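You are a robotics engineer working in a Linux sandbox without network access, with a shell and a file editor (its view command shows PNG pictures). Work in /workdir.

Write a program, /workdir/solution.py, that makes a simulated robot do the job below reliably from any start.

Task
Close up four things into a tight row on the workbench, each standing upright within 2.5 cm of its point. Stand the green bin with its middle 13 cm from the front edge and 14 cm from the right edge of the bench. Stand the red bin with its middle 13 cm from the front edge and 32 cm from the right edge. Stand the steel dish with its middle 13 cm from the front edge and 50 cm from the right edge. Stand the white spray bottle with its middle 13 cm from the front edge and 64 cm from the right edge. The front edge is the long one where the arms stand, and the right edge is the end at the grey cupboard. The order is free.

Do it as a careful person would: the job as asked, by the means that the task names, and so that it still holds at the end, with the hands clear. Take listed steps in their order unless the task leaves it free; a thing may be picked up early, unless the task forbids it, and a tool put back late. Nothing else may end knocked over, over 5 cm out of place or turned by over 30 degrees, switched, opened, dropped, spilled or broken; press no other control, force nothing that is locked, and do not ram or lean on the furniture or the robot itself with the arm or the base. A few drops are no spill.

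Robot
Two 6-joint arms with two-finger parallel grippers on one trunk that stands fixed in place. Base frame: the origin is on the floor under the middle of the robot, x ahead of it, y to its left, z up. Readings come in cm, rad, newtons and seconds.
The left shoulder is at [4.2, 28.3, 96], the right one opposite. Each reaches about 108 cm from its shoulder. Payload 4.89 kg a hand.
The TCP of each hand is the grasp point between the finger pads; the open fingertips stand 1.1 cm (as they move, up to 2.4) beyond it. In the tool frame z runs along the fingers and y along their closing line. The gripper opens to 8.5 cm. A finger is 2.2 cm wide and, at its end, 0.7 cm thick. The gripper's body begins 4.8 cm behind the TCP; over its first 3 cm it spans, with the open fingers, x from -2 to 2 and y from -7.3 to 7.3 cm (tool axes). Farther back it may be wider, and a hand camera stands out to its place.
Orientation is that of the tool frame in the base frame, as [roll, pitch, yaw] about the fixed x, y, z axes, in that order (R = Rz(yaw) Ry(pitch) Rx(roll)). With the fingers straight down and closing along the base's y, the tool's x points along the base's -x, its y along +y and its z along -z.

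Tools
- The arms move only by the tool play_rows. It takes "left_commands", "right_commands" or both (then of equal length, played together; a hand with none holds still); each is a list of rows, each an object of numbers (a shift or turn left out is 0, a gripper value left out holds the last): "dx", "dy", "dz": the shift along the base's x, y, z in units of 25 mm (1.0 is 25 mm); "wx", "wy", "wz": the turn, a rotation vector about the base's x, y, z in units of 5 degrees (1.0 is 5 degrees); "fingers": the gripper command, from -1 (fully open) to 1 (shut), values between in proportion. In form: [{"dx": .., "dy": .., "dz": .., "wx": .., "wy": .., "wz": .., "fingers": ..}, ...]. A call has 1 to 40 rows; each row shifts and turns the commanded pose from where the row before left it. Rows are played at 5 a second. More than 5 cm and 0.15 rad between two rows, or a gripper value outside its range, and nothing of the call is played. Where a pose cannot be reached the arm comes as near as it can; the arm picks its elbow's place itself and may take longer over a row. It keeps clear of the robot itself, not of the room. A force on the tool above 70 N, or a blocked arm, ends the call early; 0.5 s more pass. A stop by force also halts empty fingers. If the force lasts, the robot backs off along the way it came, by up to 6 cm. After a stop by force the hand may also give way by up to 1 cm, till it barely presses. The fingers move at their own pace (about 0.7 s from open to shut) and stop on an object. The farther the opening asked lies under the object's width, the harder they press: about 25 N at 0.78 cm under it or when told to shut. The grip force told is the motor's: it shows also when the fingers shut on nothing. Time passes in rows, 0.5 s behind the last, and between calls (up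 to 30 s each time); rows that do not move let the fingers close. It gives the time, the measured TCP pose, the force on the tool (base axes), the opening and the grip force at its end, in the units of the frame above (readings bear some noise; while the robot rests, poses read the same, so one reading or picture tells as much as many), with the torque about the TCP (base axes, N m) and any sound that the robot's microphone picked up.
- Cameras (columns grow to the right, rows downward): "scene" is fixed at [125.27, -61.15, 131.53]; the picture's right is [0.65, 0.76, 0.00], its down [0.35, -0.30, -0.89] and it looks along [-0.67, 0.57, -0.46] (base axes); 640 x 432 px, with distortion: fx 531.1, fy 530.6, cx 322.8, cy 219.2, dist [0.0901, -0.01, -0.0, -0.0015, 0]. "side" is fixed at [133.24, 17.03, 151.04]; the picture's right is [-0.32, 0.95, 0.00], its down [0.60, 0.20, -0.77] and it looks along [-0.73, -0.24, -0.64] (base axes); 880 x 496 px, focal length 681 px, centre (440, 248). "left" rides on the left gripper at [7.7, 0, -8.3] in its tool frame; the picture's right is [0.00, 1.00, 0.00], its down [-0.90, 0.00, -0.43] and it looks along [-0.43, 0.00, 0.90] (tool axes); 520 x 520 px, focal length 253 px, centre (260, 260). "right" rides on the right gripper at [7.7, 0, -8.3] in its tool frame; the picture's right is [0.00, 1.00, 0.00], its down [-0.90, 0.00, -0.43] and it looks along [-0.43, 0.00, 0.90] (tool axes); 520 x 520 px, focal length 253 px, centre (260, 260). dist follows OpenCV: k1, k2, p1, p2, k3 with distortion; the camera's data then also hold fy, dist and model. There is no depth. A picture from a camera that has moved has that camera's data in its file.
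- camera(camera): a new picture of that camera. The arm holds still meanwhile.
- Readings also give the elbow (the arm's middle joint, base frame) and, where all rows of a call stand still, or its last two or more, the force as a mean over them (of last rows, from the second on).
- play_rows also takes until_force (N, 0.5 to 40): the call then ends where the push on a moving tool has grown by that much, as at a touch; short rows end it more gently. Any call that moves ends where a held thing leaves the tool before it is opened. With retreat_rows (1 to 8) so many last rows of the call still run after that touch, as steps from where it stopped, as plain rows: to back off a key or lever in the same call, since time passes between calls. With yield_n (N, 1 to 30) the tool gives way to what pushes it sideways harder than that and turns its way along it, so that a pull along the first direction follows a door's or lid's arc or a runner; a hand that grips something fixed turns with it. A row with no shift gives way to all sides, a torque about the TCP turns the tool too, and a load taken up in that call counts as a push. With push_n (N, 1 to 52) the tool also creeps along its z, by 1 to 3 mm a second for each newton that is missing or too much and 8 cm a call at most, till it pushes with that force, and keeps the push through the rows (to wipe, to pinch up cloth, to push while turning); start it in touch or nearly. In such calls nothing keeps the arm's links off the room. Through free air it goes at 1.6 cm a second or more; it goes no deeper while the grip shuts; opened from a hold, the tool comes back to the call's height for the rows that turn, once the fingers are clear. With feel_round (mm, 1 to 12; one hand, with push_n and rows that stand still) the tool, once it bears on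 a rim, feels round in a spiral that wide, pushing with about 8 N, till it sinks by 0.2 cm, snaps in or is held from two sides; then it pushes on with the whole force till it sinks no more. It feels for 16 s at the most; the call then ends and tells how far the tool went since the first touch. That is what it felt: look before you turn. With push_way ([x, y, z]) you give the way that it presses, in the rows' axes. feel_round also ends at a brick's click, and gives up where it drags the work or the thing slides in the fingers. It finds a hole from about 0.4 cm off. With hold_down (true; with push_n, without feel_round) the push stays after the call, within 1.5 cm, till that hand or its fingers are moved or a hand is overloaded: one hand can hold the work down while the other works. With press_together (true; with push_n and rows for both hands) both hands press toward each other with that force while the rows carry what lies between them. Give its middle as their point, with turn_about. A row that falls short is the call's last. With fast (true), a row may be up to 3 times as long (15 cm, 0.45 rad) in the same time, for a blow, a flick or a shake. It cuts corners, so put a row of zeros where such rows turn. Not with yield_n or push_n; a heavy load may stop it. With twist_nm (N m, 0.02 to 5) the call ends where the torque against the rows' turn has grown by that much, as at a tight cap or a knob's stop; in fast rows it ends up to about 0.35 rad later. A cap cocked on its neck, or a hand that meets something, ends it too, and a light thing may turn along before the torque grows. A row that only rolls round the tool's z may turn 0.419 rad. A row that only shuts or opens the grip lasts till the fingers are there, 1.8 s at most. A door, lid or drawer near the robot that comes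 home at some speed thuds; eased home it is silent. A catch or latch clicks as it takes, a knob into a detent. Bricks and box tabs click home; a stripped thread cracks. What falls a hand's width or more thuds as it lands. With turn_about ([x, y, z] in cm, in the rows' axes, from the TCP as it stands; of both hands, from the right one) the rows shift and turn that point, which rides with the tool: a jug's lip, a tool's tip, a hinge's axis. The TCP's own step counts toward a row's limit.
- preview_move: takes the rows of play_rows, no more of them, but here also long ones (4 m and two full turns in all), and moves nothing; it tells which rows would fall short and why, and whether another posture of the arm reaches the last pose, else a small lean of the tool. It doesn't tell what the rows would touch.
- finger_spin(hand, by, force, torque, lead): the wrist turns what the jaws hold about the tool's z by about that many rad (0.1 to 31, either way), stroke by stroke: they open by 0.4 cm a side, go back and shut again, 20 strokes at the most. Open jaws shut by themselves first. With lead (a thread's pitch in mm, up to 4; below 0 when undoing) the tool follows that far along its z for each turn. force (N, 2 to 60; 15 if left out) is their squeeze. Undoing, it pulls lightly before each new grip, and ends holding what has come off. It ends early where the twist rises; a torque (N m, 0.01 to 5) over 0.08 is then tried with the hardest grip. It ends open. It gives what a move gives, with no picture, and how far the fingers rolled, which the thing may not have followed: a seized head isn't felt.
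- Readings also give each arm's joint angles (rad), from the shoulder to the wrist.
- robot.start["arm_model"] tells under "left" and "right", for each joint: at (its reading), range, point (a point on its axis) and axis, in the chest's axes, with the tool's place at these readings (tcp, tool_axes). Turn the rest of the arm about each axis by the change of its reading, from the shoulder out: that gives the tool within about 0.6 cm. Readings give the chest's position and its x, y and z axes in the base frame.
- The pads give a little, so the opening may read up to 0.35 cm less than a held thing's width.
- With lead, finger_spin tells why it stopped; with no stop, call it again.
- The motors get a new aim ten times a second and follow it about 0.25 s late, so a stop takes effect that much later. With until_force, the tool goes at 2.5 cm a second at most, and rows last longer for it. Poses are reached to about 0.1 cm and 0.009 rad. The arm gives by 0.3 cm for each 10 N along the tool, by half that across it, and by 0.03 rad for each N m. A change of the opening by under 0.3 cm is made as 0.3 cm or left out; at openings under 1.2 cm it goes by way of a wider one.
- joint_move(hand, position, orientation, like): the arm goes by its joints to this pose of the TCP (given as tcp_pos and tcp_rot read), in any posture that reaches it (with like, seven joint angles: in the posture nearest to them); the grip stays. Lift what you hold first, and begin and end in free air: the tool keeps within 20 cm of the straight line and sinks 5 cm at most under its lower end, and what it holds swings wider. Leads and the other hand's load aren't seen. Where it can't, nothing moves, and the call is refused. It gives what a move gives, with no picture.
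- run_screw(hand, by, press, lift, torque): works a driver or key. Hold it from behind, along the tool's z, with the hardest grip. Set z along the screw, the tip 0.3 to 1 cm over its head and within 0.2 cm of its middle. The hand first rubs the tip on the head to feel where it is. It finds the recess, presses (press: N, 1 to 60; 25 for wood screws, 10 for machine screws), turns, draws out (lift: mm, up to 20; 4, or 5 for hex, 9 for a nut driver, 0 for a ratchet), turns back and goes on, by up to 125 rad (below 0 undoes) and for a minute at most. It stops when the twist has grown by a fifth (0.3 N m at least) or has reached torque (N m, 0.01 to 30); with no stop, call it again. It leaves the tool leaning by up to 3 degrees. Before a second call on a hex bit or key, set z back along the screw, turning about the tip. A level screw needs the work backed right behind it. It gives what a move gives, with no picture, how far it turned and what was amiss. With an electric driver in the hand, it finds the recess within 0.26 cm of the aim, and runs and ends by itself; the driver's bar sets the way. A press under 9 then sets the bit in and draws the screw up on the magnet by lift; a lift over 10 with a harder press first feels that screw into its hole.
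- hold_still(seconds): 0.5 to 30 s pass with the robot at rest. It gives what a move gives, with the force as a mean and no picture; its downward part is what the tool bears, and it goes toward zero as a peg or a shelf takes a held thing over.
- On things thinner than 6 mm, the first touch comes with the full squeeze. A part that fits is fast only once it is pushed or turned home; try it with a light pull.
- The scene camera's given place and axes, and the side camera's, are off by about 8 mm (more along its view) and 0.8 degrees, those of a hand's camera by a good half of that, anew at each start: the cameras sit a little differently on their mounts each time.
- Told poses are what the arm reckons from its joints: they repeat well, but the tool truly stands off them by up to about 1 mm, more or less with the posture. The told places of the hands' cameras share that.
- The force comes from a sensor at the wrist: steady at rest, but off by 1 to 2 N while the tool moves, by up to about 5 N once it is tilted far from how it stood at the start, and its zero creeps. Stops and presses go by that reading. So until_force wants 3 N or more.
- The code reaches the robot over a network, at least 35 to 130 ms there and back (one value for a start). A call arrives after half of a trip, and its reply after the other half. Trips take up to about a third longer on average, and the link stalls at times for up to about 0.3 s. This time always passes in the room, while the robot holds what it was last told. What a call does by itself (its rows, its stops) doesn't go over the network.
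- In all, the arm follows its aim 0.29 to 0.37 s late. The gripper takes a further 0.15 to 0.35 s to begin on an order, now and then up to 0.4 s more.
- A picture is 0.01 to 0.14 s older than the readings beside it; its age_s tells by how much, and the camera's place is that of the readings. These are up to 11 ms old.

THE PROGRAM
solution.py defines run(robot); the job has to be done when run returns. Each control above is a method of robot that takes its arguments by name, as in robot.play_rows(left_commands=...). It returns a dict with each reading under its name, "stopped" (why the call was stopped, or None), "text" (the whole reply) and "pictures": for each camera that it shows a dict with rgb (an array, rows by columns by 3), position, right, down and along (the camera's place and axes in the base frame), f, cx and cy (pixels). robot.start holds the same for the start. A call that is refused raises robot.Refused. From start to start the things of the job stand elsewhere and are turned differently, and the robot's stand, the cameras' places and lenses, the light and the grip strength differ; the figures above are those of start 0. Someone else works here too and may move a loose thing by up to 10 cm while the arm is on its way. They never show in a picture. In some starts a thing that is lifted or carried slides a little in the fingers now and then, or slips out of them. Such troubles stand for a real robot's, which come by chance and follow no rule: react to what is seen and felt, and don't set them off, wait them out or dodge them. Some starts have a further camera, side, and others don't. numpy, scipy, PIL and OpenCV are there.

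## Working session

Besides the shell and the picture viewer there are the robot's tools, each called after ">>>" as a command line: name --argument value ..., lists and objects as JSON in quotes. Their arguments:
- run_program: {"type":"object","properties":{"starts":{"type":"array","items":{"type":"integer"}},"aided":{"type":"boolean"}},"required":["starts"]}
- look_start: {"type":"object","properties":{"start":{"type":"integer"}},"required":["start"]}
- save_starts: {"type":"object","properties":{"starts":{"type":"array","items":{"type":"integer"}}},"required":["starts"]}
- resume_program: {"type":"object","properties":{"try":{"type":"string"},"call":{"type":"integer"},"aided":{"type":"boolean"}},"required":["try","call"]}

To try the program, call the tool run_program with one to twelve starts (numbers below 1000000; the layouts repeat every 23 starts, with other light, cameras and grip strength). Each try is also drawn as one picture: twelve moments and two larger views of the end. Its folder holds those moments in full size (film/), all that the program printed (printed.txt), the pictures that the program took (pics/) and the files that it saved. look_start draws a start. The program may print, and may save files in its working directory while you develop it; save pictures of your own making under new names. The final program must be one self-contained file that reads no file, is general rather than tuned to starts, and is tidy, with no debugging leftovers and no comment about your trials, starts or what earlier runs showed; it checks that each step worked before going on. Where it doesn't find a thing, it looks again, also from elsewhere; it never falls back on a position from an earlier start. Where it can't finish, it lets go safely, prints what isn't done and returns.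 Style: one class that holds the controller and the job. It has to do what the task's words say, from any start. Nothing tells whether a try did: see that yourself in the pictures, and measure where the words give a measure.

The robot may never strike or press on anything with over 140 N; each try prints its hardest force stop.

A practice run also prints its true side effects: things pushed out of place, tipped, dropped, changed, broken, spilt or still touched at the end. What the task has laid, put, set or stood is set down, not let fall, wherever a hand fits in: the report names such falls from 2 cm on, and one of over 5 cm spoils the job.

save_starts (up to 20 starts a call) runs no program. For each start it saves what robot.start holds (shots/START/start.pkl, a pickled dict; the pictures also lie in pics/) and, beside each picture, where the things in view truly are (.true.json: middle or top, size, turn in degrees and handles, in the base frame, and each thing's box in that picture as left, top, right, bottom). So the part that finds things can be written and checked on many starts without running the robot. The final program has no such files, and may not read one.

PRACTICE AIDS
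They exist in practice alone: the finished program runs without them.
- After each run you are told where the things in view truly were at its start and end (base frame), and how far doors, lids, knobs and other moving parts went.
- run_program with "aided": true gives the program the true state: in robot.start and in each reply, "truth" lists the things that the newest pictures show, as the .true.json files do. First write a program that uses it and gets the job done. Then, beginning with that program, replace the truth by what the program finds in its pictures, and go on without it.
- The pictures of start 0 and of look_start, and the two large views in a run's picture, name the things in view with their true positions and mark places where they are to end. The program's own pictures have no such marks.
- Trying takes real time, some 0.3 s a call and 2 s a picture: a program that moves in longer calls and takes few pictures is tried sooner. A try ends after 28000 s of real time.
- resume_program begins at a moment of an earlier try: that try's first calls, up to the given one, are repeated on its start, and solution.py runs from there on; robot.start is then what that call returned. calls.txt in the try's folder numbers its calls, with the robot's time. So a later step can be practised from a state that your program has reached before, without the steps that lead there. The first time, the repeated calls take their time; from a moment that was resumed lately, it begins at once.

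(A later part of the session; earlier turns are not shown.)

```bash
cd /workdir; cat > summ.py <<'E'
import pickle, json, glob, sys, os
import numpy as np
for s in sorted(int(os.path.basename(p)) for p in glob.glob('shots/*')):
    d=pickle.load(open(f'shots/{s}/start.pkl','rb'))
    th={}
    for f in glob.glob(f'shots/{s}/pics/*.true.json'):
        for t in json.load(open(f))['things']:
            th.setdefault(t['name'],t)
    print('==',s,list(d['pictures']), 'L',d['left_tcp_pos'],'R',d['right_tcp_pos'], 'scene',d['pictures']['scene']['position'])
    for n in ['workbench','green parts bin','red parts bin','steel parts dish','cleaner spray']:
        t=th.get(n)
        if t: print('   ',n,t['centre'],t['size'],t['yaw'])
    print('    others',[n for n in th if n not in ['workbench','green parts bin','red parts bin','steel parts dish','cleaner spray']])
E
python3 summ.py
```

```text
== 0 ['scene', 'right', 'left', 'side'] L [61.09, 21.4, 105.95] R [54.63, -26.06, 106.16] scene [125.27 -61.15 131.53]
    workbench [95.8, 89.2, 39.0] [290.5, 71.5, 78.0] -90.0
    green parts bin [75.9, -35.1, 84.2] [15.0, 23.5, 12.5] -90.0
    red parts bin [69.5, -8.2, 84.2] [15.0, 23.5, 12.5] -90.0
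    steel parts dish [77.3, 15.5, 80.1] [15.0, 14.6, 4.2] -8.0
    cleaner spray [80.9, 29.9, 91.5] [11.1, 5.8, 27.0] 0.0
    others ['cleaner spray trigger', 'lead wire', 'thermostat']
== 1 ['scene', 'right', 'left', 'side'] L [54.03, 14.96, 105.15] R [67.04, -34.83, 106.53] scene [ 173.67 -108.58  165.67]
    workbench [90.8, 89.3, 39.0] [290.5, 71.5, 78.0] -90.0
    green parts bin [71.4, -28.9, 84.2] [15.0, 23.5, 12.5] -90.0
    red parts bin [67.2, 0.2, 84.2] [15.0, 23.5, 12.5] -90.0
    steel parts dish [70.3, 20.7, 80.1] [15.0, 14.6, 4.2] -1.0
    cleaner spray [75.4, 55.1, 91.5] [11.1, 5.8, 27.0] 0.0
    others ['tester power switch', 'test key', 'probe arm', 'marker pen', 'thermostat', 'lead wire', 'cleaner spray trigger']
== 2 ['scene', 'right', 'left', 'side'] L [53.24, 31.78, 114.64] R [57.03, -20.23, 107.62] scene [158.57   3.68 135.68]
    workbench [95.8, 94.2, 39.0] [290.5, 71.5, 78.0] -90.0
    green parts bin [70.2, -16.9, 84.2] [15.0, 23.5, 12.5] -90.0
    red parts bin [73.0, 1.0, 84.2] [15.0, 23.5, 12.5] -90.0
    steel parts dish [69.7, 24.9, 80.1] [15.0, 14.6, 4.2] -6.0
    cleaner spray [65.0, 64.2, 91.5] [11.1, 5.8, 27.0] 0.0
    others ['cleaner spray trigger', 'test key', 'tester power switch']
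== 3 ['scene', 'right', 'left', 'side'] L [54.28, 14.05, 107.75] R [64.63, -30.75, 107.67] scene [148.13  42.43 126.52]
    workbench [100.8, 89.2, 39.0] [290.5, 71.5, 78.0] -90.0
    green parts bin [75.3, -33.3, 84.2] [15.0, 23.5, 12.5] -90.0
    red parts bin [75.4, -17.0, 84.2] [15.0, 23.5, 12.5] -90.0
    steel parts dish [81.2, 8.2, 80.1] [15.0, 14.6, 4.2] -174.0
    cleaner spray [73.9, 45.1, 91.5] [11.1, 5.8, 27.0] 0.0
    others ['cleaner spray trigger', 'tester power switch', 'test key', 'probe arm']
== 4 ['scene', 'right', 'left', 'side'] L [52.31, 20.1, 113.67] R [60.16, -21.35, 106.98] scene [ 19.26  84.24 127.39]
    workbench [95.8, 89.2, 39.0] [290.5, 71.5, 78.0] -90.0
    green parts bin [69.5, -19.7, 84.2] [15.0, 23.5, 12.5] -90.0
    red parts bin [70.2, 0.9, 84.2] [15.0, 23.5, 12.5] -90.0
    steel parts dish [73.0, 21.0, 80.1] [15.0, 14.6, 4.2] -90.0
    cleaner spray [75.8, 50.3, 91.5] [11.1, 5.8, 27.0] 0.0
    others ['cleaner spray trigger', 'test key', 'tester power switch', 'probe arm']
== 5 ['scene', 'right', 'left', 'side'] L [64.96, 28.61, 106.25] R [51.42, -22.29, 107.7] scene [151.16  31.15 124.14]
    workbench [100.8, 89.2, 39.0] [290.5, 71.5, 78.0] -90.0
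    green parts bin [75.1, -19.7, 84.2] [15.0, 23.5, 12.5] -90.0
    red parts bin [75.9, 8.9, 84.2] [15.0, 23.5, 12.5] -90.0
    steel parts dish [74.5, 26.3, 80.1] [15.0, 14.6, 4.2] -176.0
    cleaner spray [70.4, 41.0, 91.5] [11.1, 5.8, 27.0] 0.0
    others ['cleaner spray trigger', 'lead wire', 'thermostat']
== 6 ['scene', 'right', 'left', 'side'] L [57.08, 21.73, 110.19] R [53.89, -15.55, 112.56] scene [122.13 -66.32 124.65]
    workbench [95.8, 94.3, 39.0] [290.5, 71.5, 78.0] -90.0
    green parts bin [72.1, -27.2, 84.2] [15.0, 23.5, 12.5] -90.0
    red parts bin [73.3, -0.6, 84.2] [15.0, 23.5, 12.5] -90.0
    steel parts dish [79.3, 25.4, 80.1] [15.0, 14.6, 4.2] 93.0
    cleaner spray [72.5, 59.4, 91.5] [11.1, 5.8, 27.0] 0.0
    others ['cleaner spray trigger', 'thermostat']
== 7 ['scene', 'right', 'left', 'side'] L [56.19, 20.54, 109.31] R [64.94, -26.85, 106.13] scene [ 115.44 -104.32  132.7 ]
    workbench [90.8, 94.2, 39.0] [290.5, 71.5, 78.0] -90.0
    green parts bin [68.5, -28.5, 84.2] [15.0, 23.5, 12.5] -90.0
    red parts bin [64.1, 4.8, 84.2] [15.0, 23.5, 12.5] -90.0
    steel parts dish [72.7, 22.8, 80.1] [15.0, 14.6, 4.2] -94.0
    cleaner spray [75.2, 38.1, 91.5] [11.1, 5.8, 27.0] 0.0
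    others ['cleaner spray trigger', 'tester power switch', 'test key', 'probe arm', 'marker pen', 'thermostat', 'lead wire']
== 8 ['scene', 'right', 'left', 'side'] L [57.88, 30.18, 111.37] R [53.52, -16.59, 110.13] scene [146.96  65.58 117.68]
    workbench [95.8, 89.2, 39.0] [290.5, 71.5, 78.0] -90.0
    green parts bin [72.9, -35.4, 84.2] [15.0, 23.5, 12.5] -90.0
    red parts bin [68.9, -7.8, 84.2] [15.0, 23.5, 12.5] -90.0
    steel parts dish [77.5, 15.8, 80.1] [15.0, 14.6, 4.2] -93.0
    cleaner spray [76.8, 60.3, 91.5] [11.1, 5.8, 27.0] 0.0
    others ['cleaner spray trigger', 'lead wire']
== 9 ['scene', 'right', 'left', 'side'] L [60.0, 28.63, 109.32] R [65.66, -35.89, 110.76] scene [154.34  16.33 128.07]
    workbench [95.8, 89.2, 39.0] [290.5, 71.5, 78.0] -90.0
    green parts bin [76.2, -20.3, 84.2] [15.0, 23.5, 12.5] -90.0
    red parts bin [68.9, 4.4, 84.2] [15.0, 23.5, 12.5] -90.0
    steel parts dish [77.1, 21.8, 80.1] [15.0, 14.6, 4.2] 174.0
    cleaner spray [79.5, 41.4, 91.5] [11.1, 5.8, 27.0] 0.0
    others ['cleaner spray trigger', 'tester power switch', 'test key', 'probe arm', 'lead wire', 'marker pen']
== 10 ['scene', 'right', 'left', 'side'] L [54.98, 29.37, 107.49] R [57.36, -23.85, 104.63] scene [  6.09  77.85 137.24]
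    workbench [90.8, 89.2, 39.0] [290.5, 71.5, 78.0] -90.0
    green parts bin [69.7, -35.4, 84.2] [15.0, 23.5, 12.5] -90.0
    red parts bin [63.4, -2.0, 84.2] [15.0, 23.5, 12.5] -90.0
    steel parts dish [70.3, 14.4, 80.1] [15.0, 14.6, 4.2] 89.0
    cleaner spray [76.6, 52.8, 91.5] [11.1, 5.8, 27.0] 0.0
    others ['cleaner spray trigger', 'test key', 'tester power switch', 'lead wire', 'probe arm']
== 11 ['scene', 'right', 'left', 'side'] L [50.32, 24.65, 113.6] R [65.24, -33.59, 107.78] scene [ -7.65  62.38 127.62]
    workbench [90.8, 94.2, 39.0] [290.5, 71.5, 78.0] -90.0
    green parts bin [69.6, -18.8, 84.2] [15.0, 23.5, 12.5] -90.0
    red parts bin [65.3, 3.8, 84.2] [15.0, 23.5, 12.5] -90.0
    steel parts dish [72.3, 21.8, 80.1] [15.0, 14.6, 4.2] -97.0
    cleaner spray [62.8, 49.2, 91.5] [11.1, 5.8, 27.0] 0.0
    others ['cleaner spray trigger', 'tester power switch', 'test key', 'probe arm', 'marker pen']
== 12 ['scene', 'right', 'left', 'side'] L [66.82, 35.68, 106.39] R [53.14, -17.73, 112.36] scene [ -2.52  58.02 117.59]
    workbench [95.8, 94.2, 39.0] [290.5, 71.5, 78.0] -90.0
    green parts bin [70.6, -16.6, 84.2] [15.0, 23.5, 12.5] -90.0
    red parts bin [72.0, 6.3, 84.2] [15.0, 23.5, 12.5] -90.0
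    steel parts dish [68.6, 26.1, 80.1] [15.0, 14.6, 4.2] -172.0
    cleaner spray [70.1, 41.0, 91.5] [11.1, 5.8, 27.0] 0.0
    others ['cleaner spray trigger', 'lead wire', 'thermostat']
== 13 ['scene', 'right', 'left', 'side'] L [46.81, 7.36, 114.55] R [62.83, -46.86, 106.8] scene [ 10.67 -74.73 126.69]
    workbench [90.8, 84.2, 39.0] [290.5, 71.5, 78.0] -90.0
    green parts bin [63.3, -36.3, 84.2] [15.0, 23.5, 12.5] -90.0
    red parts bin [65.9, -16.7, 84.2] [15.0, 23.5, 12.5] -90.0
    steel parts dish [70.7, 19.9, 80.1] [15.0, 14.6, 4.2] 89.0
    cleaner spray [62.5, 35.9, 91.5] [11.1, 5.8, 27.0] 0.0
    others ['tester power switch', 'cleaner spray trigger', 'test key', 'marker pen', 'probe arm']
== 14 ['scene', 'right', 'left', 'side'] L [54.92, 11.11, 110.36] R [55.81, -34.53, 113.12] scene [120.86 -75.06 130.6 ]
    workbench [100.8, 84.2, 39.0] [290.5, 71.5, 78.0] -90.0
    green parts bin [80.9, -39.4, 84.2] [15.0, 23.5, 12.5] -90.0
    red parts bin [78.8, -13.8, 84.2] [15.0, 23.5, 12.5] -90.0
    steel parts dish [77.4, 12.3, 80.1] [15.0, 14.6, 4.2] 174.0
    cleaner spray [73.0, 32.4, 91.5] [11.1, 5.8, 27.0] 0.0
    others ['cleaner spray trigger']
== 15 ['scene', 'right', 'left', 'side'] L [69.14, 32.73, 106.25] R [60.37, -31.23, 105.26] scene [148.12 -31.03 137.29]
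    workbench [95.8, 89.2, 39.0] [290.5, 71.5, 78.0] -90.0
    green parts bin [74.4, -12.5, 84.2] [15.0, 23.5, 12.5] -90.0
    red parts bin [68.8, 4.1, 84.2] [15.0, 23.5, 12.5] -90.0
    steel parts dish [73.0, 21.0, 80.1] [15.0, 14.6, 4.2] -90.0
    cleaner spray [81.5, 49.0, 91.5] [11.1, 5.8, 27.0] 0.0
    others ['cleaner spray trigger', 'lead wire', 'tester power switch', 'test key', 'thermostat', 'probe arm', 'counting scale tare button']
== 16 ['scene', 'right', 'left', 'side'] L [54.07, 14.89, 106.89] R [57.43, -31.75, 104.83] scene [ 52.86  76.79 133.59]
    workbench [95.8, 84.2, 39.0] [290.5, 71.5, 78.0] -90.0
    green parts bin [76.9, -40.6, 84.2] [15.0, 23.5, 12.5] -90.0
    red parts bin [78.0, -20.9, 84.2] [15.0, 23.5, 12.5] -90.0
    steel parts dish [71.6, 16.0, 80.1] [15.0, 14.6, 4.2] -4.0
    cleaner spray [76.1, 33.1, 91.5] [11.1, 5.8, 27.0] 0.0
    others ['cleaner spray trigger', 'tester power switch', 'test key']
== 17 ['scene', 'right', 'left', 'side'] L [46.49, 9.4, 114.74] R [55.8, -33.91, 113.9] scene [ 24.43 -76.8  124.41]
    workbench [90.8, 89.2, 39.0] [290.5, 71.5, 78.0] -90.0
    green parts bin [68.6, -31.0, 84.2] [15.0, 23.5, 12.5] -90.0
    red parts bin [68.4, -13.1, 84.2] [15.0, 23.5, 12.5] -90.0
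    steel parts dish [67.5, 15.7, 80.1] [15.0, 14.6, 4.2] -95.0
    cleaner spray [59.1, 35.1, 91.5] [11.1, 5.8, 27.0] 0.0
    others ['cleaner spray trigger', 'tester power switch', 'test key']
== 18 ['scene', 'right', 'left', 'side'] L [52.84, 18.8, 114.22] R [55.01, -33.03, 113.9] scene [135.79 -50.32 137.79]
    workbench [90.8, 84.2, 39.0] [290.5, 71.5, 78.0] -90.0
    green parts bin [71.6, -34.1, 84.2] [15.0, 23.5, 12.5] -90.0
    red parts bin [65.6, -10.6, 84.2] [15.0, 23.5, 12.5] -90.0
    steel parts dish [72.3, 20.1, 80.1] [15.0, 14.6, 4.2] 6.0
    cleaner spray [74.7, 52.9, 91.5] [11.1, 5.8, 27.0] 0.0
    others ['cleaner spray trigger']
== 19 ['scene', 'right', 'left', 'side'] L [51.7, 21.72, 108.07] R [60.88, -32.63, 111.25] scene [138.39 -51.24 123.84]
    workbench [95.8, 84.2, 39.0] [290.5, 71.5, 78.0] -90.0
    green parts bin [70.6, -39.5, 84.2] [15.0, 23.5, 12.5] -90.0
    red parts bin [68.7, -8.0, 84.2] [15.0, 23.5, 12.5] -90.0
    steel parts dish [76.5, 16.2, 80.1] [15.0, 14.6, 4.2] -3.0
    cleaner spray [69.1, 37.3, 91.5] [11.1, 5.8, 27.0] 0.0
    others ['cleaner spray trigger', 'tester power switch', 'test key']
== 20 ['scene', 'right', 'left', 'side'] L [57.21, 27.16, 105.74] R [52.98, -18.33, 113.48] scene [ -2.18 -67.41 118.54]
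    workbench [90.8, 89.3, 39.0] [290.5, 71.5, 78.0] -90.0
    green parts bin [72.8, -37.0, 84.2] [15.0, 23.5, 12.5] -90.0
    red parts bin [66.6, -10.9, 84.2] [15.0, 23.5, 12.5] -90.0
    steel parts dish [63.0, 28.3, 80.1] [15.0, 14.6, 4.2] -1.0
    cleaner spray [72.0, 41.5, 91.5] [11.1, 5.8, 27.0] 0.0
    others ['cleaner spray trigger', 'lead wire', 'thermostat']
== 21 ['scene', 'right', 'left', 'side'] L [56.0, 26.22, 106.81] R [59.22, -32.64, 106.9] scene [ 72.88 -85.28 124.72]
    workbench [90.8, 89.2, 39.0] [290.5, 71.5, 78.0] -90.0
    green parts bin [64.4, -28.1, 84.2] [15.0, 23.5, 12.5] -90.0
    red parts bin [63.5, -6.5, 84.2] [15.0, 23.5, 12.5] -90.0
    steel parts dish [68.8, 27.5, 80.1] [15.0, 14.6, 4.2] -82.0
    cleaner spray [73.0, 48.9, 91.5] [11.1, 5.8, 27.0] 0.0
    others ['cleaner spray trigger', 'tester power switch', 'test key', 'lead wire', 'probe arm', 'thermostat', 'marker pen']
== 22 ['scene', 'right', 'left', 'side'] L [59.82, 26.11, 105.92] R [60.73, -23.96, 105.4] scene [121.33 -66.42 128.36]
    workbench [90.8, 89.2, 39.0] [290.5, 71.5, 78.0] -90.0
    green parts bin [72.6, -31.8, 84.2] [15.0, 23.5, 12.5] -90.0
    red parts bin [68.6, -8.7, 84.2] [15.0, 23.5, 12.5] -90.0
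    steel parts dish [71.6, 13.8, 80.1] [15.0, 14.6, 4.2] 95.0
    cleaner spray [69.8, 57.0, 91.5] [11.1, 5.8, 27.0] 0.0
    others ['cleaner spray trigger', 'test key', 'lead wire', 'tester power switch', 'probe arm', 'thermostat', 'sleeve']
== 23 ['scene', 'right', 'left', 'side'] L [51.58, 21.89, 105.76] R [56.71, -23.44, 112.87] scene [136.08 -93.68 147.04]
    workbench [95.8, 89.2, 39.0] [290.5, 71.5, 78.0] -90.0
    green parts bin [75.9, -35.1, 84.2] [15.0, 23.5, 12.5] -90.0
    red parts bin [69.5, -8.2, 84.2] [15.0, 23.5, 12.5] -90.0
    steel parts dish [77.3, 15.5, 80.1] [15.0, 14.6, 4.2] -8.0
    cleaner spray [80.9, 29.9, 91.5] [11.1, 5.8, 27.0] 0.0
    others ['cleaner spray trigger']
== 24 ['scene', 'right', 'left', 'side'] L [67.92, 25.76, 105.56] R [64.61, -23.91, 106.64] scene [137.17 -91.25 149.82]
    workbench [90.8, 89.2, 39.0] [290.5, 71.5, 78.0] -90.0
    green parts bin [71.4, -28.9, 84.2] [15.0, 23.5, 12.5] -90.0
    red parts bin [67.2, 0.2, 84.2] [15.0, 23.5, 12.5] -90.0
    steel parts dish [70.3, 20.7, 80.1] [15.0, 14.6, 4.2] -1.0
    cleaner spray [75.5, 55.1, 91.5] [11.1, 5.8, 27.0] 0.0
    others ['cleaner spray trigger', 'lead wire', 'test key', 'tester power switch', 'thermostat', 'probe arm']
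== 25 ['scene', 'right', 'left', 'side'] L [48.45, 28.15, 112.9] R [52.47, -19.66, 108.51] scene [158.93  -0.3  133.44]
    workbench [95.8, 94.3, 39.0] [290.5, 71.5, 78.0] -90.0
    green parts bin [70.2, -16.9, 84.2] [15.0, 23.5, 12.5] -90.0
    red parts bin [73.0, 1.0, 84.2] [15.0, 23.5, 12.5] -90.0
    steel parts dish [69.7, 24.9, 80.1] [15.0, 14.6, 4.2] -6.0
    cleaner spray [64.9, 64.2, 91.5] [11.1, 5.8, 27.0] 0.0
    others ['cleaner spray trigger']
== 26 ['scene', 'right', 'left', 'side'] L [51.83, 21.51, 112.37] R [54.3, -32.92, 106.42] scene [148.58  95.71 134.89]
    workbench [100.8, 89.3, 39.0] [290.5, 71.5, 78.0] -90.0
    green parts bin [75.3, -33.3, 84.2] [15.0, 23.5, 12.5] -90.0
    red parts bin [75.4, -17.0, 84.2] [15.0, 23.5, 12.5] -90.0
    steel parts dish [81.2, 8.2, 80.1] [15.0, 14.6, 4.2] -174.0
    cleaner spray [73.8, 45.1, 91.5] [11.1, 5.8, 27.0] 0.0
    others ['cleaner spray trigger']
== 27 ['scene', 'right', 'left', 'side'] L [50.22, 24.93, 111.29] R [51.36, -22.57, 115.4] scene [150.92  39.43 114.83]
    workbench [95.8, 89.2, 39.0] [290.5, 71.5, 78.0] -90.0
    green parts bin [69.5, -19.7, 84.2] [15.0, 23.5, 12.5] -90.0
    red parts bin [70.2, 0.9, 84.2] [15.0, 23.5, 12.5] -90.0
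    steel parts dish [73.0, 21.0, 80.1] [15.0, 14.6, 4.2] -90.0
    cleaner spray [75.8, 50.3, 91.5] [11.1, 5.8, 27.0] 0.0
    others ['cleaner spray trigger']
== 28 ['scene', 'right', 'left', 'side'] L [60.55, 30.06, 109.89] R [54.19, -29.61, 112.86] scene [156.46  15.88 120.25]
    workbench [100.8, 89.2, 39.0] [290.5, 71.5, 78.0] -90.0
    green parts bin [75.1, -19.7, 84.2] [15.0, 23.5, 12.5] -90.0
    red parts bin [75.9, 8.9, 84.2] [15.0, 23.5, 12.5] -90.0
    steel parts dish [74.5, 26.3, 80.1] [15.0, 14.6, 4.2] -176.0
    cleaner spray [70.4, 41.0, 91.5] [11.1, 5.8, 27.0] 0.0
    others ['cleaner spray trigger']
== 29 ['scene', 'right', 'left', 'side'] L [57.61, 30.22, 107.36] R [59.6, -24.95, 108.71] scene [156.14 -10.27 135.91]
    workbench [95.8, 94.2, 39.0] [290.5, 71.5, 78.0] -90.0
    green parts bin [72.1, -27.2, 84.2] [15.0, 23.5, 12.5] -90.0
    red parts bin [73.3, -0.6, 84.2] [15.0, 23.5, 12.5] -90.0
    steel parts dish [79.3, 25.4, 80.1] [15.0, 14.6, 4.2] 93.0
    cleaner spray [72.6, 59.4, 91.5] [11.1, 5.8, 27.0] 0.0
    others ['cleaner spray trigger', 'tester power switch', 'test key', 'lead wire', 'thermostat']
== 30 ['scene', 'right', 'left', 'side'] L [51.72, 21.64, 111.93] R [49.77, -25.73, 112.53] scene [ 14.81  75.14 112.68]
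    workbench [90.8, 94.2, 39.0] [290.5, 71.5, 78.0] -90.0
    green parts bin [68.5, -28.5, 84.2] [15.0, 23.5, 12.5] -90.0
    red parts bin [64.1, 4.8, 84.2] [15.0, 23.5, 12.5] -90.0
    steel parts dish [72.7, 22.8, 80.1] [15.0, 14.6, 4.2] -94.0
    cleaner spray [75.2, 38.1, 91.5] [11.1, 5.8, 27.0] 0.0
    others ['cleaner spray trigger']
== 31 ['scene', 'right', 'left', 'side'] L [53.11, 17.93, 107.53] R [51.5, -22.15, 111.16] scene [ 47.91 105.61 126.09]
    workbench [95.8, 89.2, 39.0] [290.5, 71.5, 78.0] -90.0
    green parts bin [72.9, -35.4, 84.2] [15.0, 23.5, 12.5] -90.0
    red parts bin [68.9, -7.8, 84.2] [15.0, 23.5, 12.5] -90.0
    steel parts dish [77.5, 15.8, 80.1] [15.0, 14.6, 4.2] -93.0
    cleaner spray [76.8, 60.3, 91.5] [11.1, 5.8, 27.0] 0.0
    others []
== 32 ['scene', 'right', 'left', 'side'] L [53.84, 15.55, 111.88] R [51.93, -21.02, 106.63] scene [155.61  -3.76 128.13]
    workbench [95.8, 89.2, 39.0] [290.5, 71.5, 78.0] -90.0
    green parts bin [76.2, -20.3, 84.2] [15.0, 23.5, 12.5] -90.0
    red parts bin [68.9, 4.4, 84.2] [15.0, 23.5, 12.5] -90.0
    steel parts dish [77.1, 21.8, 80.1] [15.0, 14.6, 4.2] 174.0
    cleaner spray [79.5, 41.4, 91.5] [11.1, 5.8, 27.0] 0.0
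    others ['cleaner spray trigger']
== 33 ['scene', 'right', 'left', 'side'] L [53.27, 17.47, 115.02] R [52.58, -19.38, 107.92] scene [104.89 -76.85 125.2 ]
    workbench [90.7, 89.3, 39.0] [290.5, 71.5, 78.0] -90.0
    green parts bin [69.7, -35.4, 84.2] [15.0, 23.5, 12.5] -90.0
    red parts bin [63.4, -2.0, 84.2] [15.0, 23.5, 12.5] -90.0
    steel parts dish [70.3, 14.4, 80.1] [15.0, 14.6, 4.2] 89.0
    cleaner spray [76.5, 52.8, 91.5] [11.1, 5.8, 27.0] 0.0
    others ['cleaner spray trigger']
== 34 ['scene', 'right', 'left', 'side'] L [59.28, 23.78, 107.77] R [53.2, -17.66, 115.28] scene [ -4.8   65.06 129.06]
    workbench [90.8, 94.3, 39.0] [290.5, 71.5, 78.0] -90.0
    green parts bin [69.6, -18.8, 84.2] [15.0, 23.5, 12.5] -90.0
    red parts bin [65.3, 3.8, 84.2] [15.0, 23.5, 12.5] -90.0
    steel parts dish [72.3, 21.8, 80.1] [15.0, 14.6, 4.2] -97.0
    cleaner spray [62.7, 49.2, 91.5] [11.1, 5.8, 27.0] 0.0
    others ['cleaner spray trigger', 'thermostat', 'lead wire']
== 35 ['scene', 'right', 'left', 'side'] L [49.51, 26.34, 114.59] R [60.43, -19.97, 106.63] scene [ 27.55  79.64 123.94]
    workbench [95.8, 94.2, 39.0] [290.5, 71.5, 78.0] -90.0
    green parts bin [70.6, -16.6, 84.2] [15.0, 23.5, 12.5] -90.0
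    red parts bin [72.0, 6.3, 84.2] [15.0, 23.5, 12.5] -90.0
    steel parts dish [68.6, 26.1, 80.1] [15.0, 14.6, 4.2] -172.0
    cleaner spray [70.1, 41.0, 91.5] [11.1, 5.8, 27.0] 0.0
    others ['cleaner spray trigger', 'test key', 'tester power switch', 'probe arm']
== 36 ['scene', 'right', 'left', 'side'] L [53.36, 17.08, 112.51] R [57.59, -38.05, 114.87] scene [ 17.95 -78.05 129.5 ]
    workbench [90.8, 84.2, 39.0] [290.5, 71.5, 78.0] -90.0
    green parts bin [63.3, -36.3, 84.2] [15.0, 23.5, 12.5] -90.0
    red parts bin [65.9, -16.7, 84.2] [15.0, 23.5, 12.5] -90.0
    steel parts dish [70.7, 19.9, 80.1] [15.0, 14.6, 4.2] 89.0
    cleaner spray [62.5, 35.9, 91.5] [11.1, 5.8, 27.0] 0.0
    others ['cleaner spray trigger', 'tester power switch', 'test key']
== 37 ['scene', 'right', 'left', 'side'] L [54.05, 14.8, 112.88] R [49.89, -35.33, 114.66] scene [  2.22 -61.64 117.86]
    workbench [100.8, 84.3, 39.0] [290.5, 71.5, 78.0] -90.0
    green parts bin [80.9, -39.4, 84.2] [15.0, 23.5, 12.5] -90.0
    red parts bin [78.8, -13.8, 84.2] [15.0, 23.5, 12.5] -90.0
    steel parts dish [77.4, 12.3, 80.1] [15.0, 14.6, 4.2] 174.0
    cleaner spray [72.9, 32.4, 91.5] [11.1, 5.8, 27.0] 0.0
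    others ['cleaner spray trigger']
== 38 ['scene', 'right', 'left', 'side'] L [65.24, 32.68, 109.34] R [60.75, -27.37, 115.1] scene [157.76 -83.21 136.62]
    workbench [95.8, 89.2, 39.0] [290.5, 71.5, 78.0] -90.0
    green parts bin [74.4, -12.5, 84.2] [15.0, 23.5, 12.5] -90.0
    red parts bin [68.8, 4.1, 84.2] [15.0, 23.5, 12.5] -90.0
    steel parts dish [73.0, 21.0, 80.1] [15.0, 14.6, 4.2] -90.0
    cleaner spray [81.5, 49.0, 91.5] [11.1, 5.8, 27.0] 0.0
    others ['cleaner spray trigger', 'lead wire', 'thermostat']
== 39 ['scene', 'right', 'left', 'side'] L [52.05, 21.0, 111.5] R [50.19, -24.94, 111.47] scene [155.9   13.02 115.35]
    workbench [95.8, 84.2, 39.0] [290.5, 71.5, 78.0] -90.0
    green parts bin [76.9, -40.6, 84.2] [15.0, 23.5, 12.5] -90.0
    red parts bin [78.0, -20.9, 84.2] [15.0, 23.5, 12.5] -90.0
    steel parts dish [71.6, 16.0, 80.1] [15.0, 14.6, 4.2] -4.0
    cleaner spray [76.1, 33.1, 91.5] [11.1, 5.8, 27.0] 0.0
    others ['cleaner spray trigger']
```

```bash
cd /workdir; cat > mont.py <<'E'
import pickle, sys, numpy as np, cv2
def mont(imgs, cols, w=None):
    H=max(i.shape[0] for i in imgs); W=max(i.shape[1] for i in imgs)
    rows=(len(imgs)+cols-1)//cols
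    out=np.zeros((rows*H,cols*W,3),np.uint8)
    for k,i in enumerate(imgs):
        out[k//cols*H:k//cols*H+i.shape[0],k%cols*W:k%cols*W+i.shape[1]]=i
    return out
if __name__=='__main__':
    cam=sys.argv[1]; cols=int(sys.argv[2]); ims=[]
    for s in sys.argv[3:]:
        d=pickle.load(open(f'shots/{s}/start.pkl','rb'))
        for c in cam.split(','):
            im=np.ascontiguousarray(d['pictures'][c]['rgb'][:,:,::-1])
            cv2.putText(im,f'{s} {c}',(5,20),0,0.7,(0,255,255),2)
            ims.append(im)
    cv2.imwrite('/tmp/m.png',mont(ims,cols))
E
python3 mont.py scene 3 1 2 3 4 5 7 10 13 16; cp /tmp/m.png /tmp/m1.png; python3 mont.py left,right 4 1 2 3 4 5 17; cp /tmp/m.png /tmp/m2.png
```

```text
(no output)
```

View /tmp/m1.png

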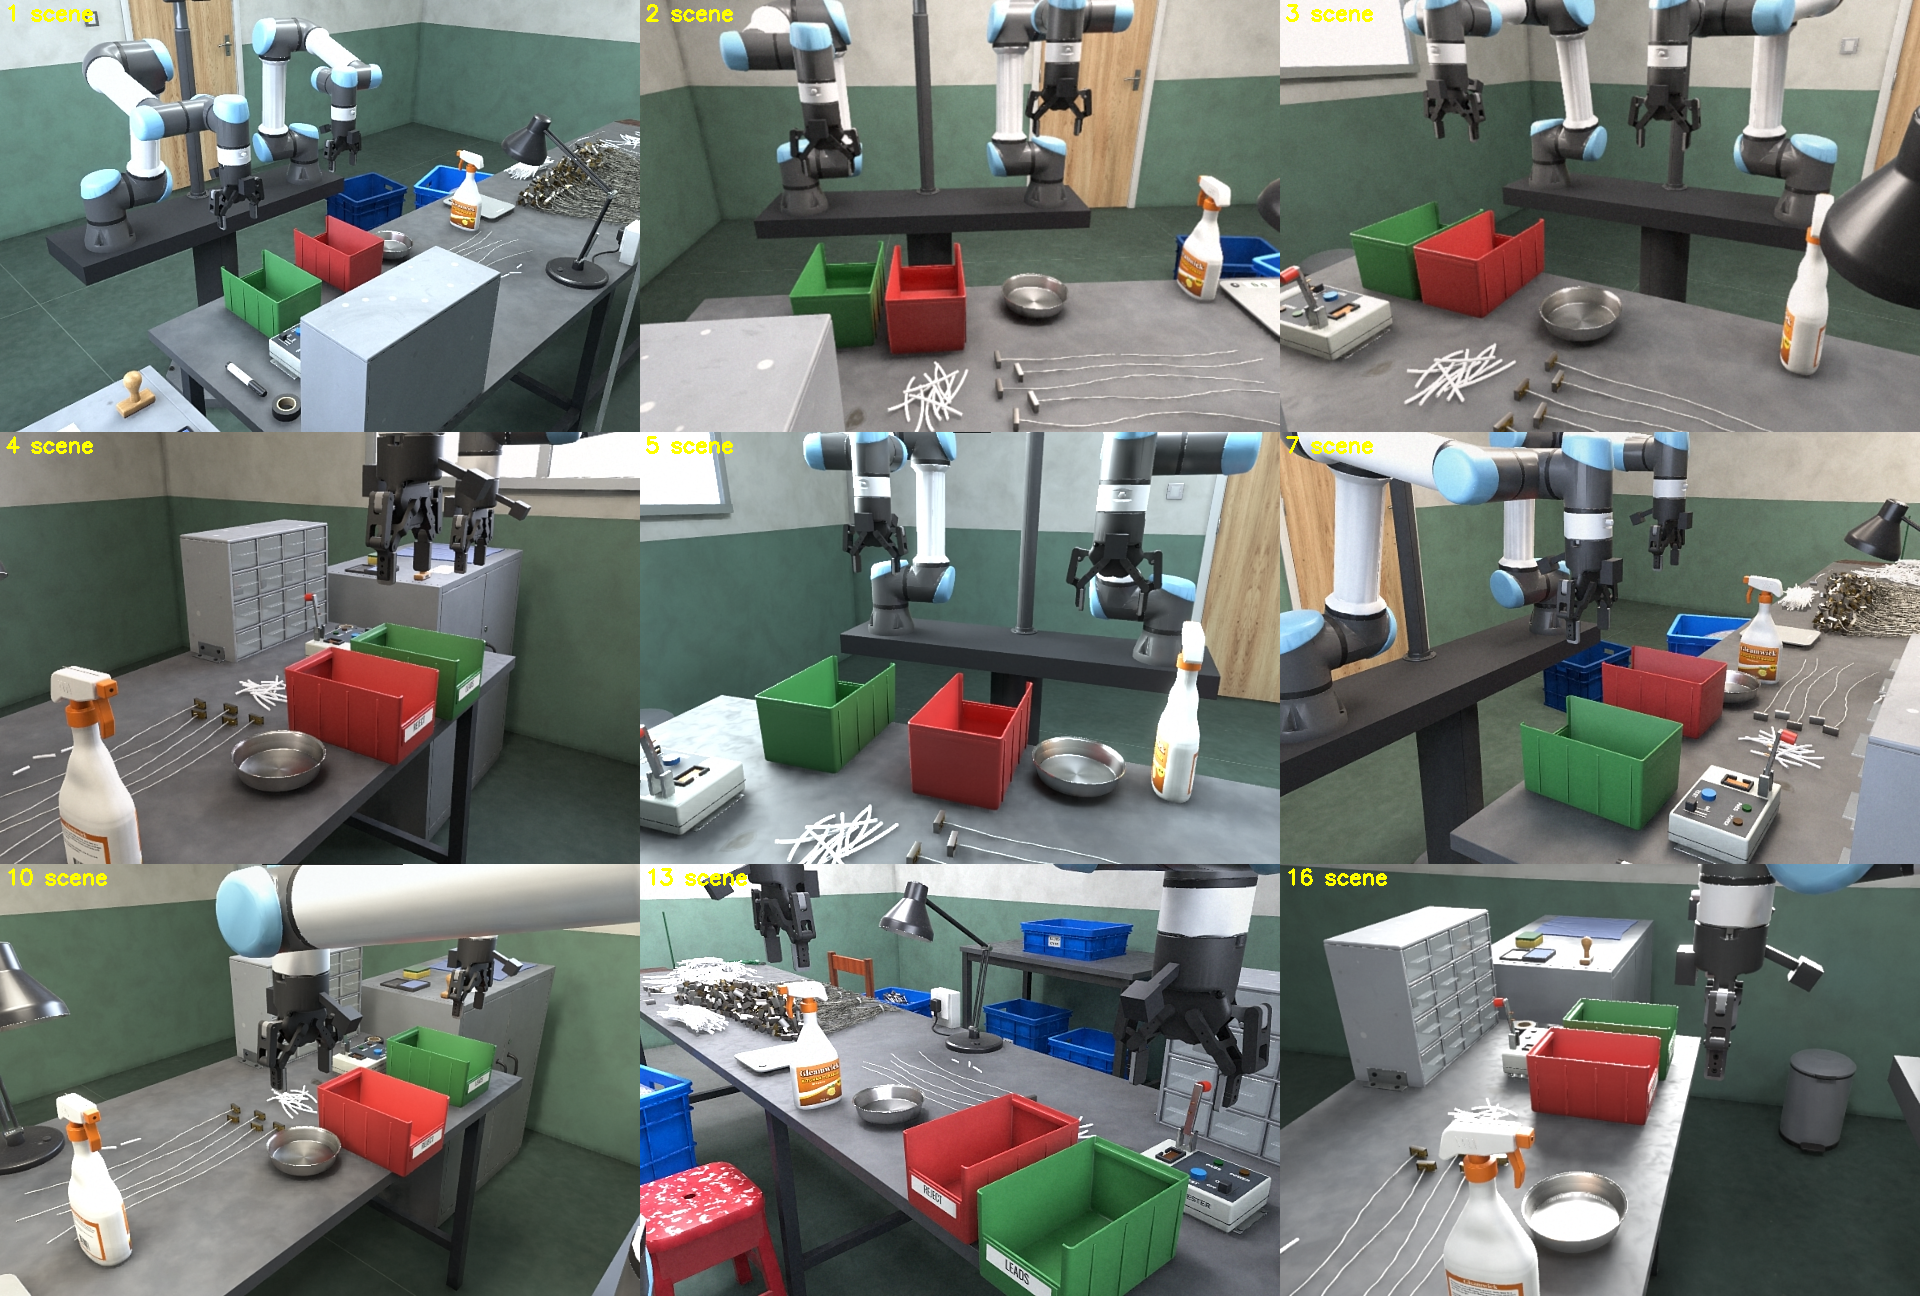

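View /tmp/m2.png

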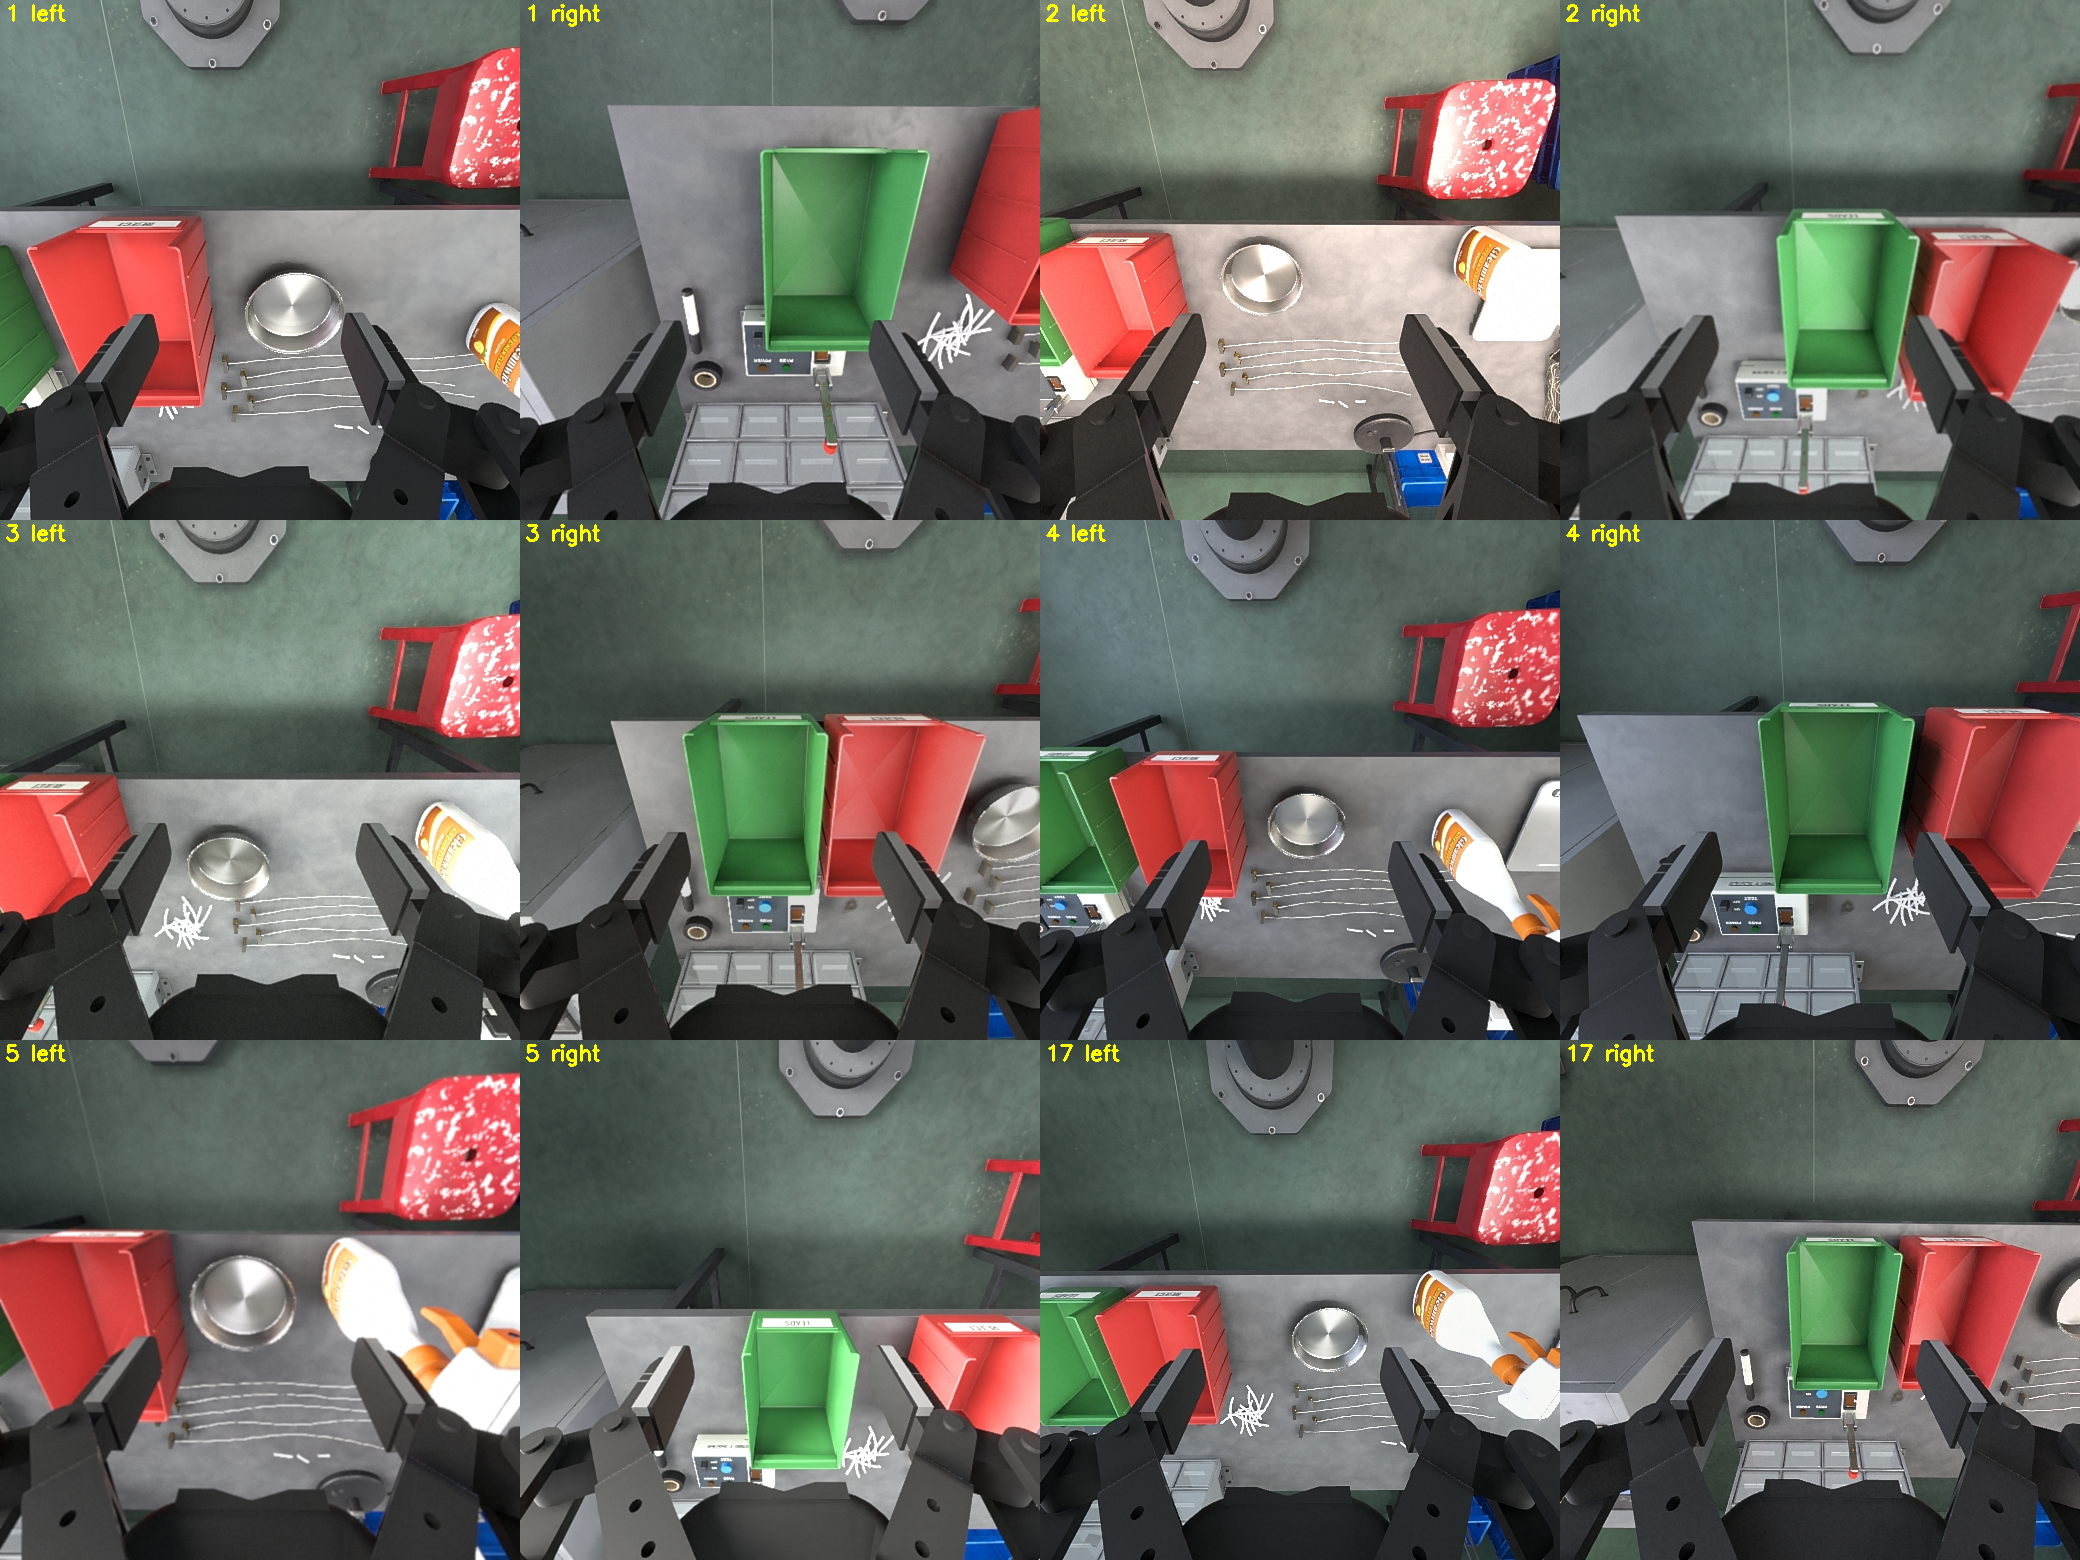

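```bash
cd /workdir; cat > solution.py <<'E'
import pickle
import numpy as np
from scipy.spatial.transform import Rotation as Rot

DOWN = np.diag([-1.0, 1.0, -1.0])

def rot(yaw=0, pitch=0, roll=0):
    return Rot.from_euler('xyz', [roll, -pitch, yaw], degrees=True).as_matrix() @ DOWN

class X:
    def __init__(s, robot):
        s.r = robot; s.last = robot.start; s.shots = []
    def pose(s, h):
        return np.array(s.last[h+'_tcp_pos']), Rot.from_euler('xyz', s.last[h+'_tcp_rot']).as_matrix()
    def go(s, h, p, R=None, step=4.0, fingers=None, **kw):
        p0, R0 = s.pose(h)
        d = np.array(p)-p0
        w = np.zeros(3) if R is None else Rot.from_matrix(R@R0.T).as_rotvec()
        n = int(max(1, np.ceil(np.linalg.norm(d)/step), np.ceil(np.linalg.norm(w)/0.13)))
        row = dict(zip(('dx','dy','dz','wx','wy','wz'), [float(v) for v in np.r_[d/2.5/n, np.degrees(w)/5/n]]))
        if fingers is not None: row['fingers'] = fingers
        s.last = s.r.play_rows(**{h+'_commands': [row]*n}, **kw)
        print(h, np.round(p,1), '->', s.last[h+'_tcp_pos'], s.last['stopped'], list(s.last.get('pictures', {})), s.last['time'])
    def shot(s, c):
        r = s.r.camera(camera=c)
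        s.shots.append(dict(cam=c, pic=r['pictures'][c], truth=r.get('truth'), read={k:v for k,v in s.last.items() if k not in('pictures','truth')}))
        return r

def run(robot):
    x = X(robot)
    T = {t['name']: t for t in robot.start['truth']}
    for h in ('left','right'):
        p,_ = x.pose(h)
        x.go(h, [p[0]-3, p[1], 118], rot())
    print(x.last['text'])
    r = x.shot('left'); print(r['text'], list(r))
    pr = robot.preview_move(left_commands=[{'dx': 30}]); print(pr['text'], list(pr))
    pr = robot.preview_move(left_commands=[{'dx': 1}]); print(pr['text'], list(pr))
    g = np.array(T['green parts bin']['centre']); b = np.array(T['cleaner spray']['centre']); d = np.array(T['steel parts dish']['centre'])
    for p, R in [([g[0]+4, g[1], 112], rot()), ([g[0]+2, g[1], 102], rot()), ([g[0], g[1]-7.5, 96], rot()), ([g[0]-22, g[1], 95], rot(0, 25)),
                 ([g[0]-22, g[1], 105], rot()), ([g[0], g[1]-18, 105], rot(90)), ([g[0], g[1]-20, 98], rot(90, 20)), ([60, -50, 118], rot())]:
        x.go('right', p, R); x.shot('right')
    for p, R in [([d[0]+2, d[1], 112], rot()), ([d[0]+4, d[1], 98], rot()), ([d[0]-8, d[1], 92], rot()), ([d[0]-12, d[1], 86], rot(0,20)), ([d[0]-8, d[1], 112], rot()),
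                 ([b[0]+3, b[1], 114], rot()), ([b[0], b[1], 109], rot()), ([b[0]-12, b[1], 110], rot()), ([b[0]-20, b[1], 108], rot(0, 30)), ([b[0]-24, b[1], 92], rot(0, 60)),
                 ([b[0]-24, b[1]-15, 100], rot(40, 45)), ([b[0]-5, b[1]-16, 108], rot(75, 20)), ([b[0]-2, b[1]-14, 102], rot(85, 35)), ([b[0]-15, b[1]-14, 112], rot(0, 0)), ([b[0]-10, b[1]+14, 112], rot(-50, 0)),
                 ([b[0], b[1]+16, 108], rot(-90, 20)), ([b[0]-10, b[1]+14, 116], rot(0, 0))]:
        x.go('left', p, R); x.shot('left')
    x.shot('scene'); x.shot('side')
    pickle.dump(x.shots, open('shots.pkl','wb'))
E
```

```text
(no output)
```

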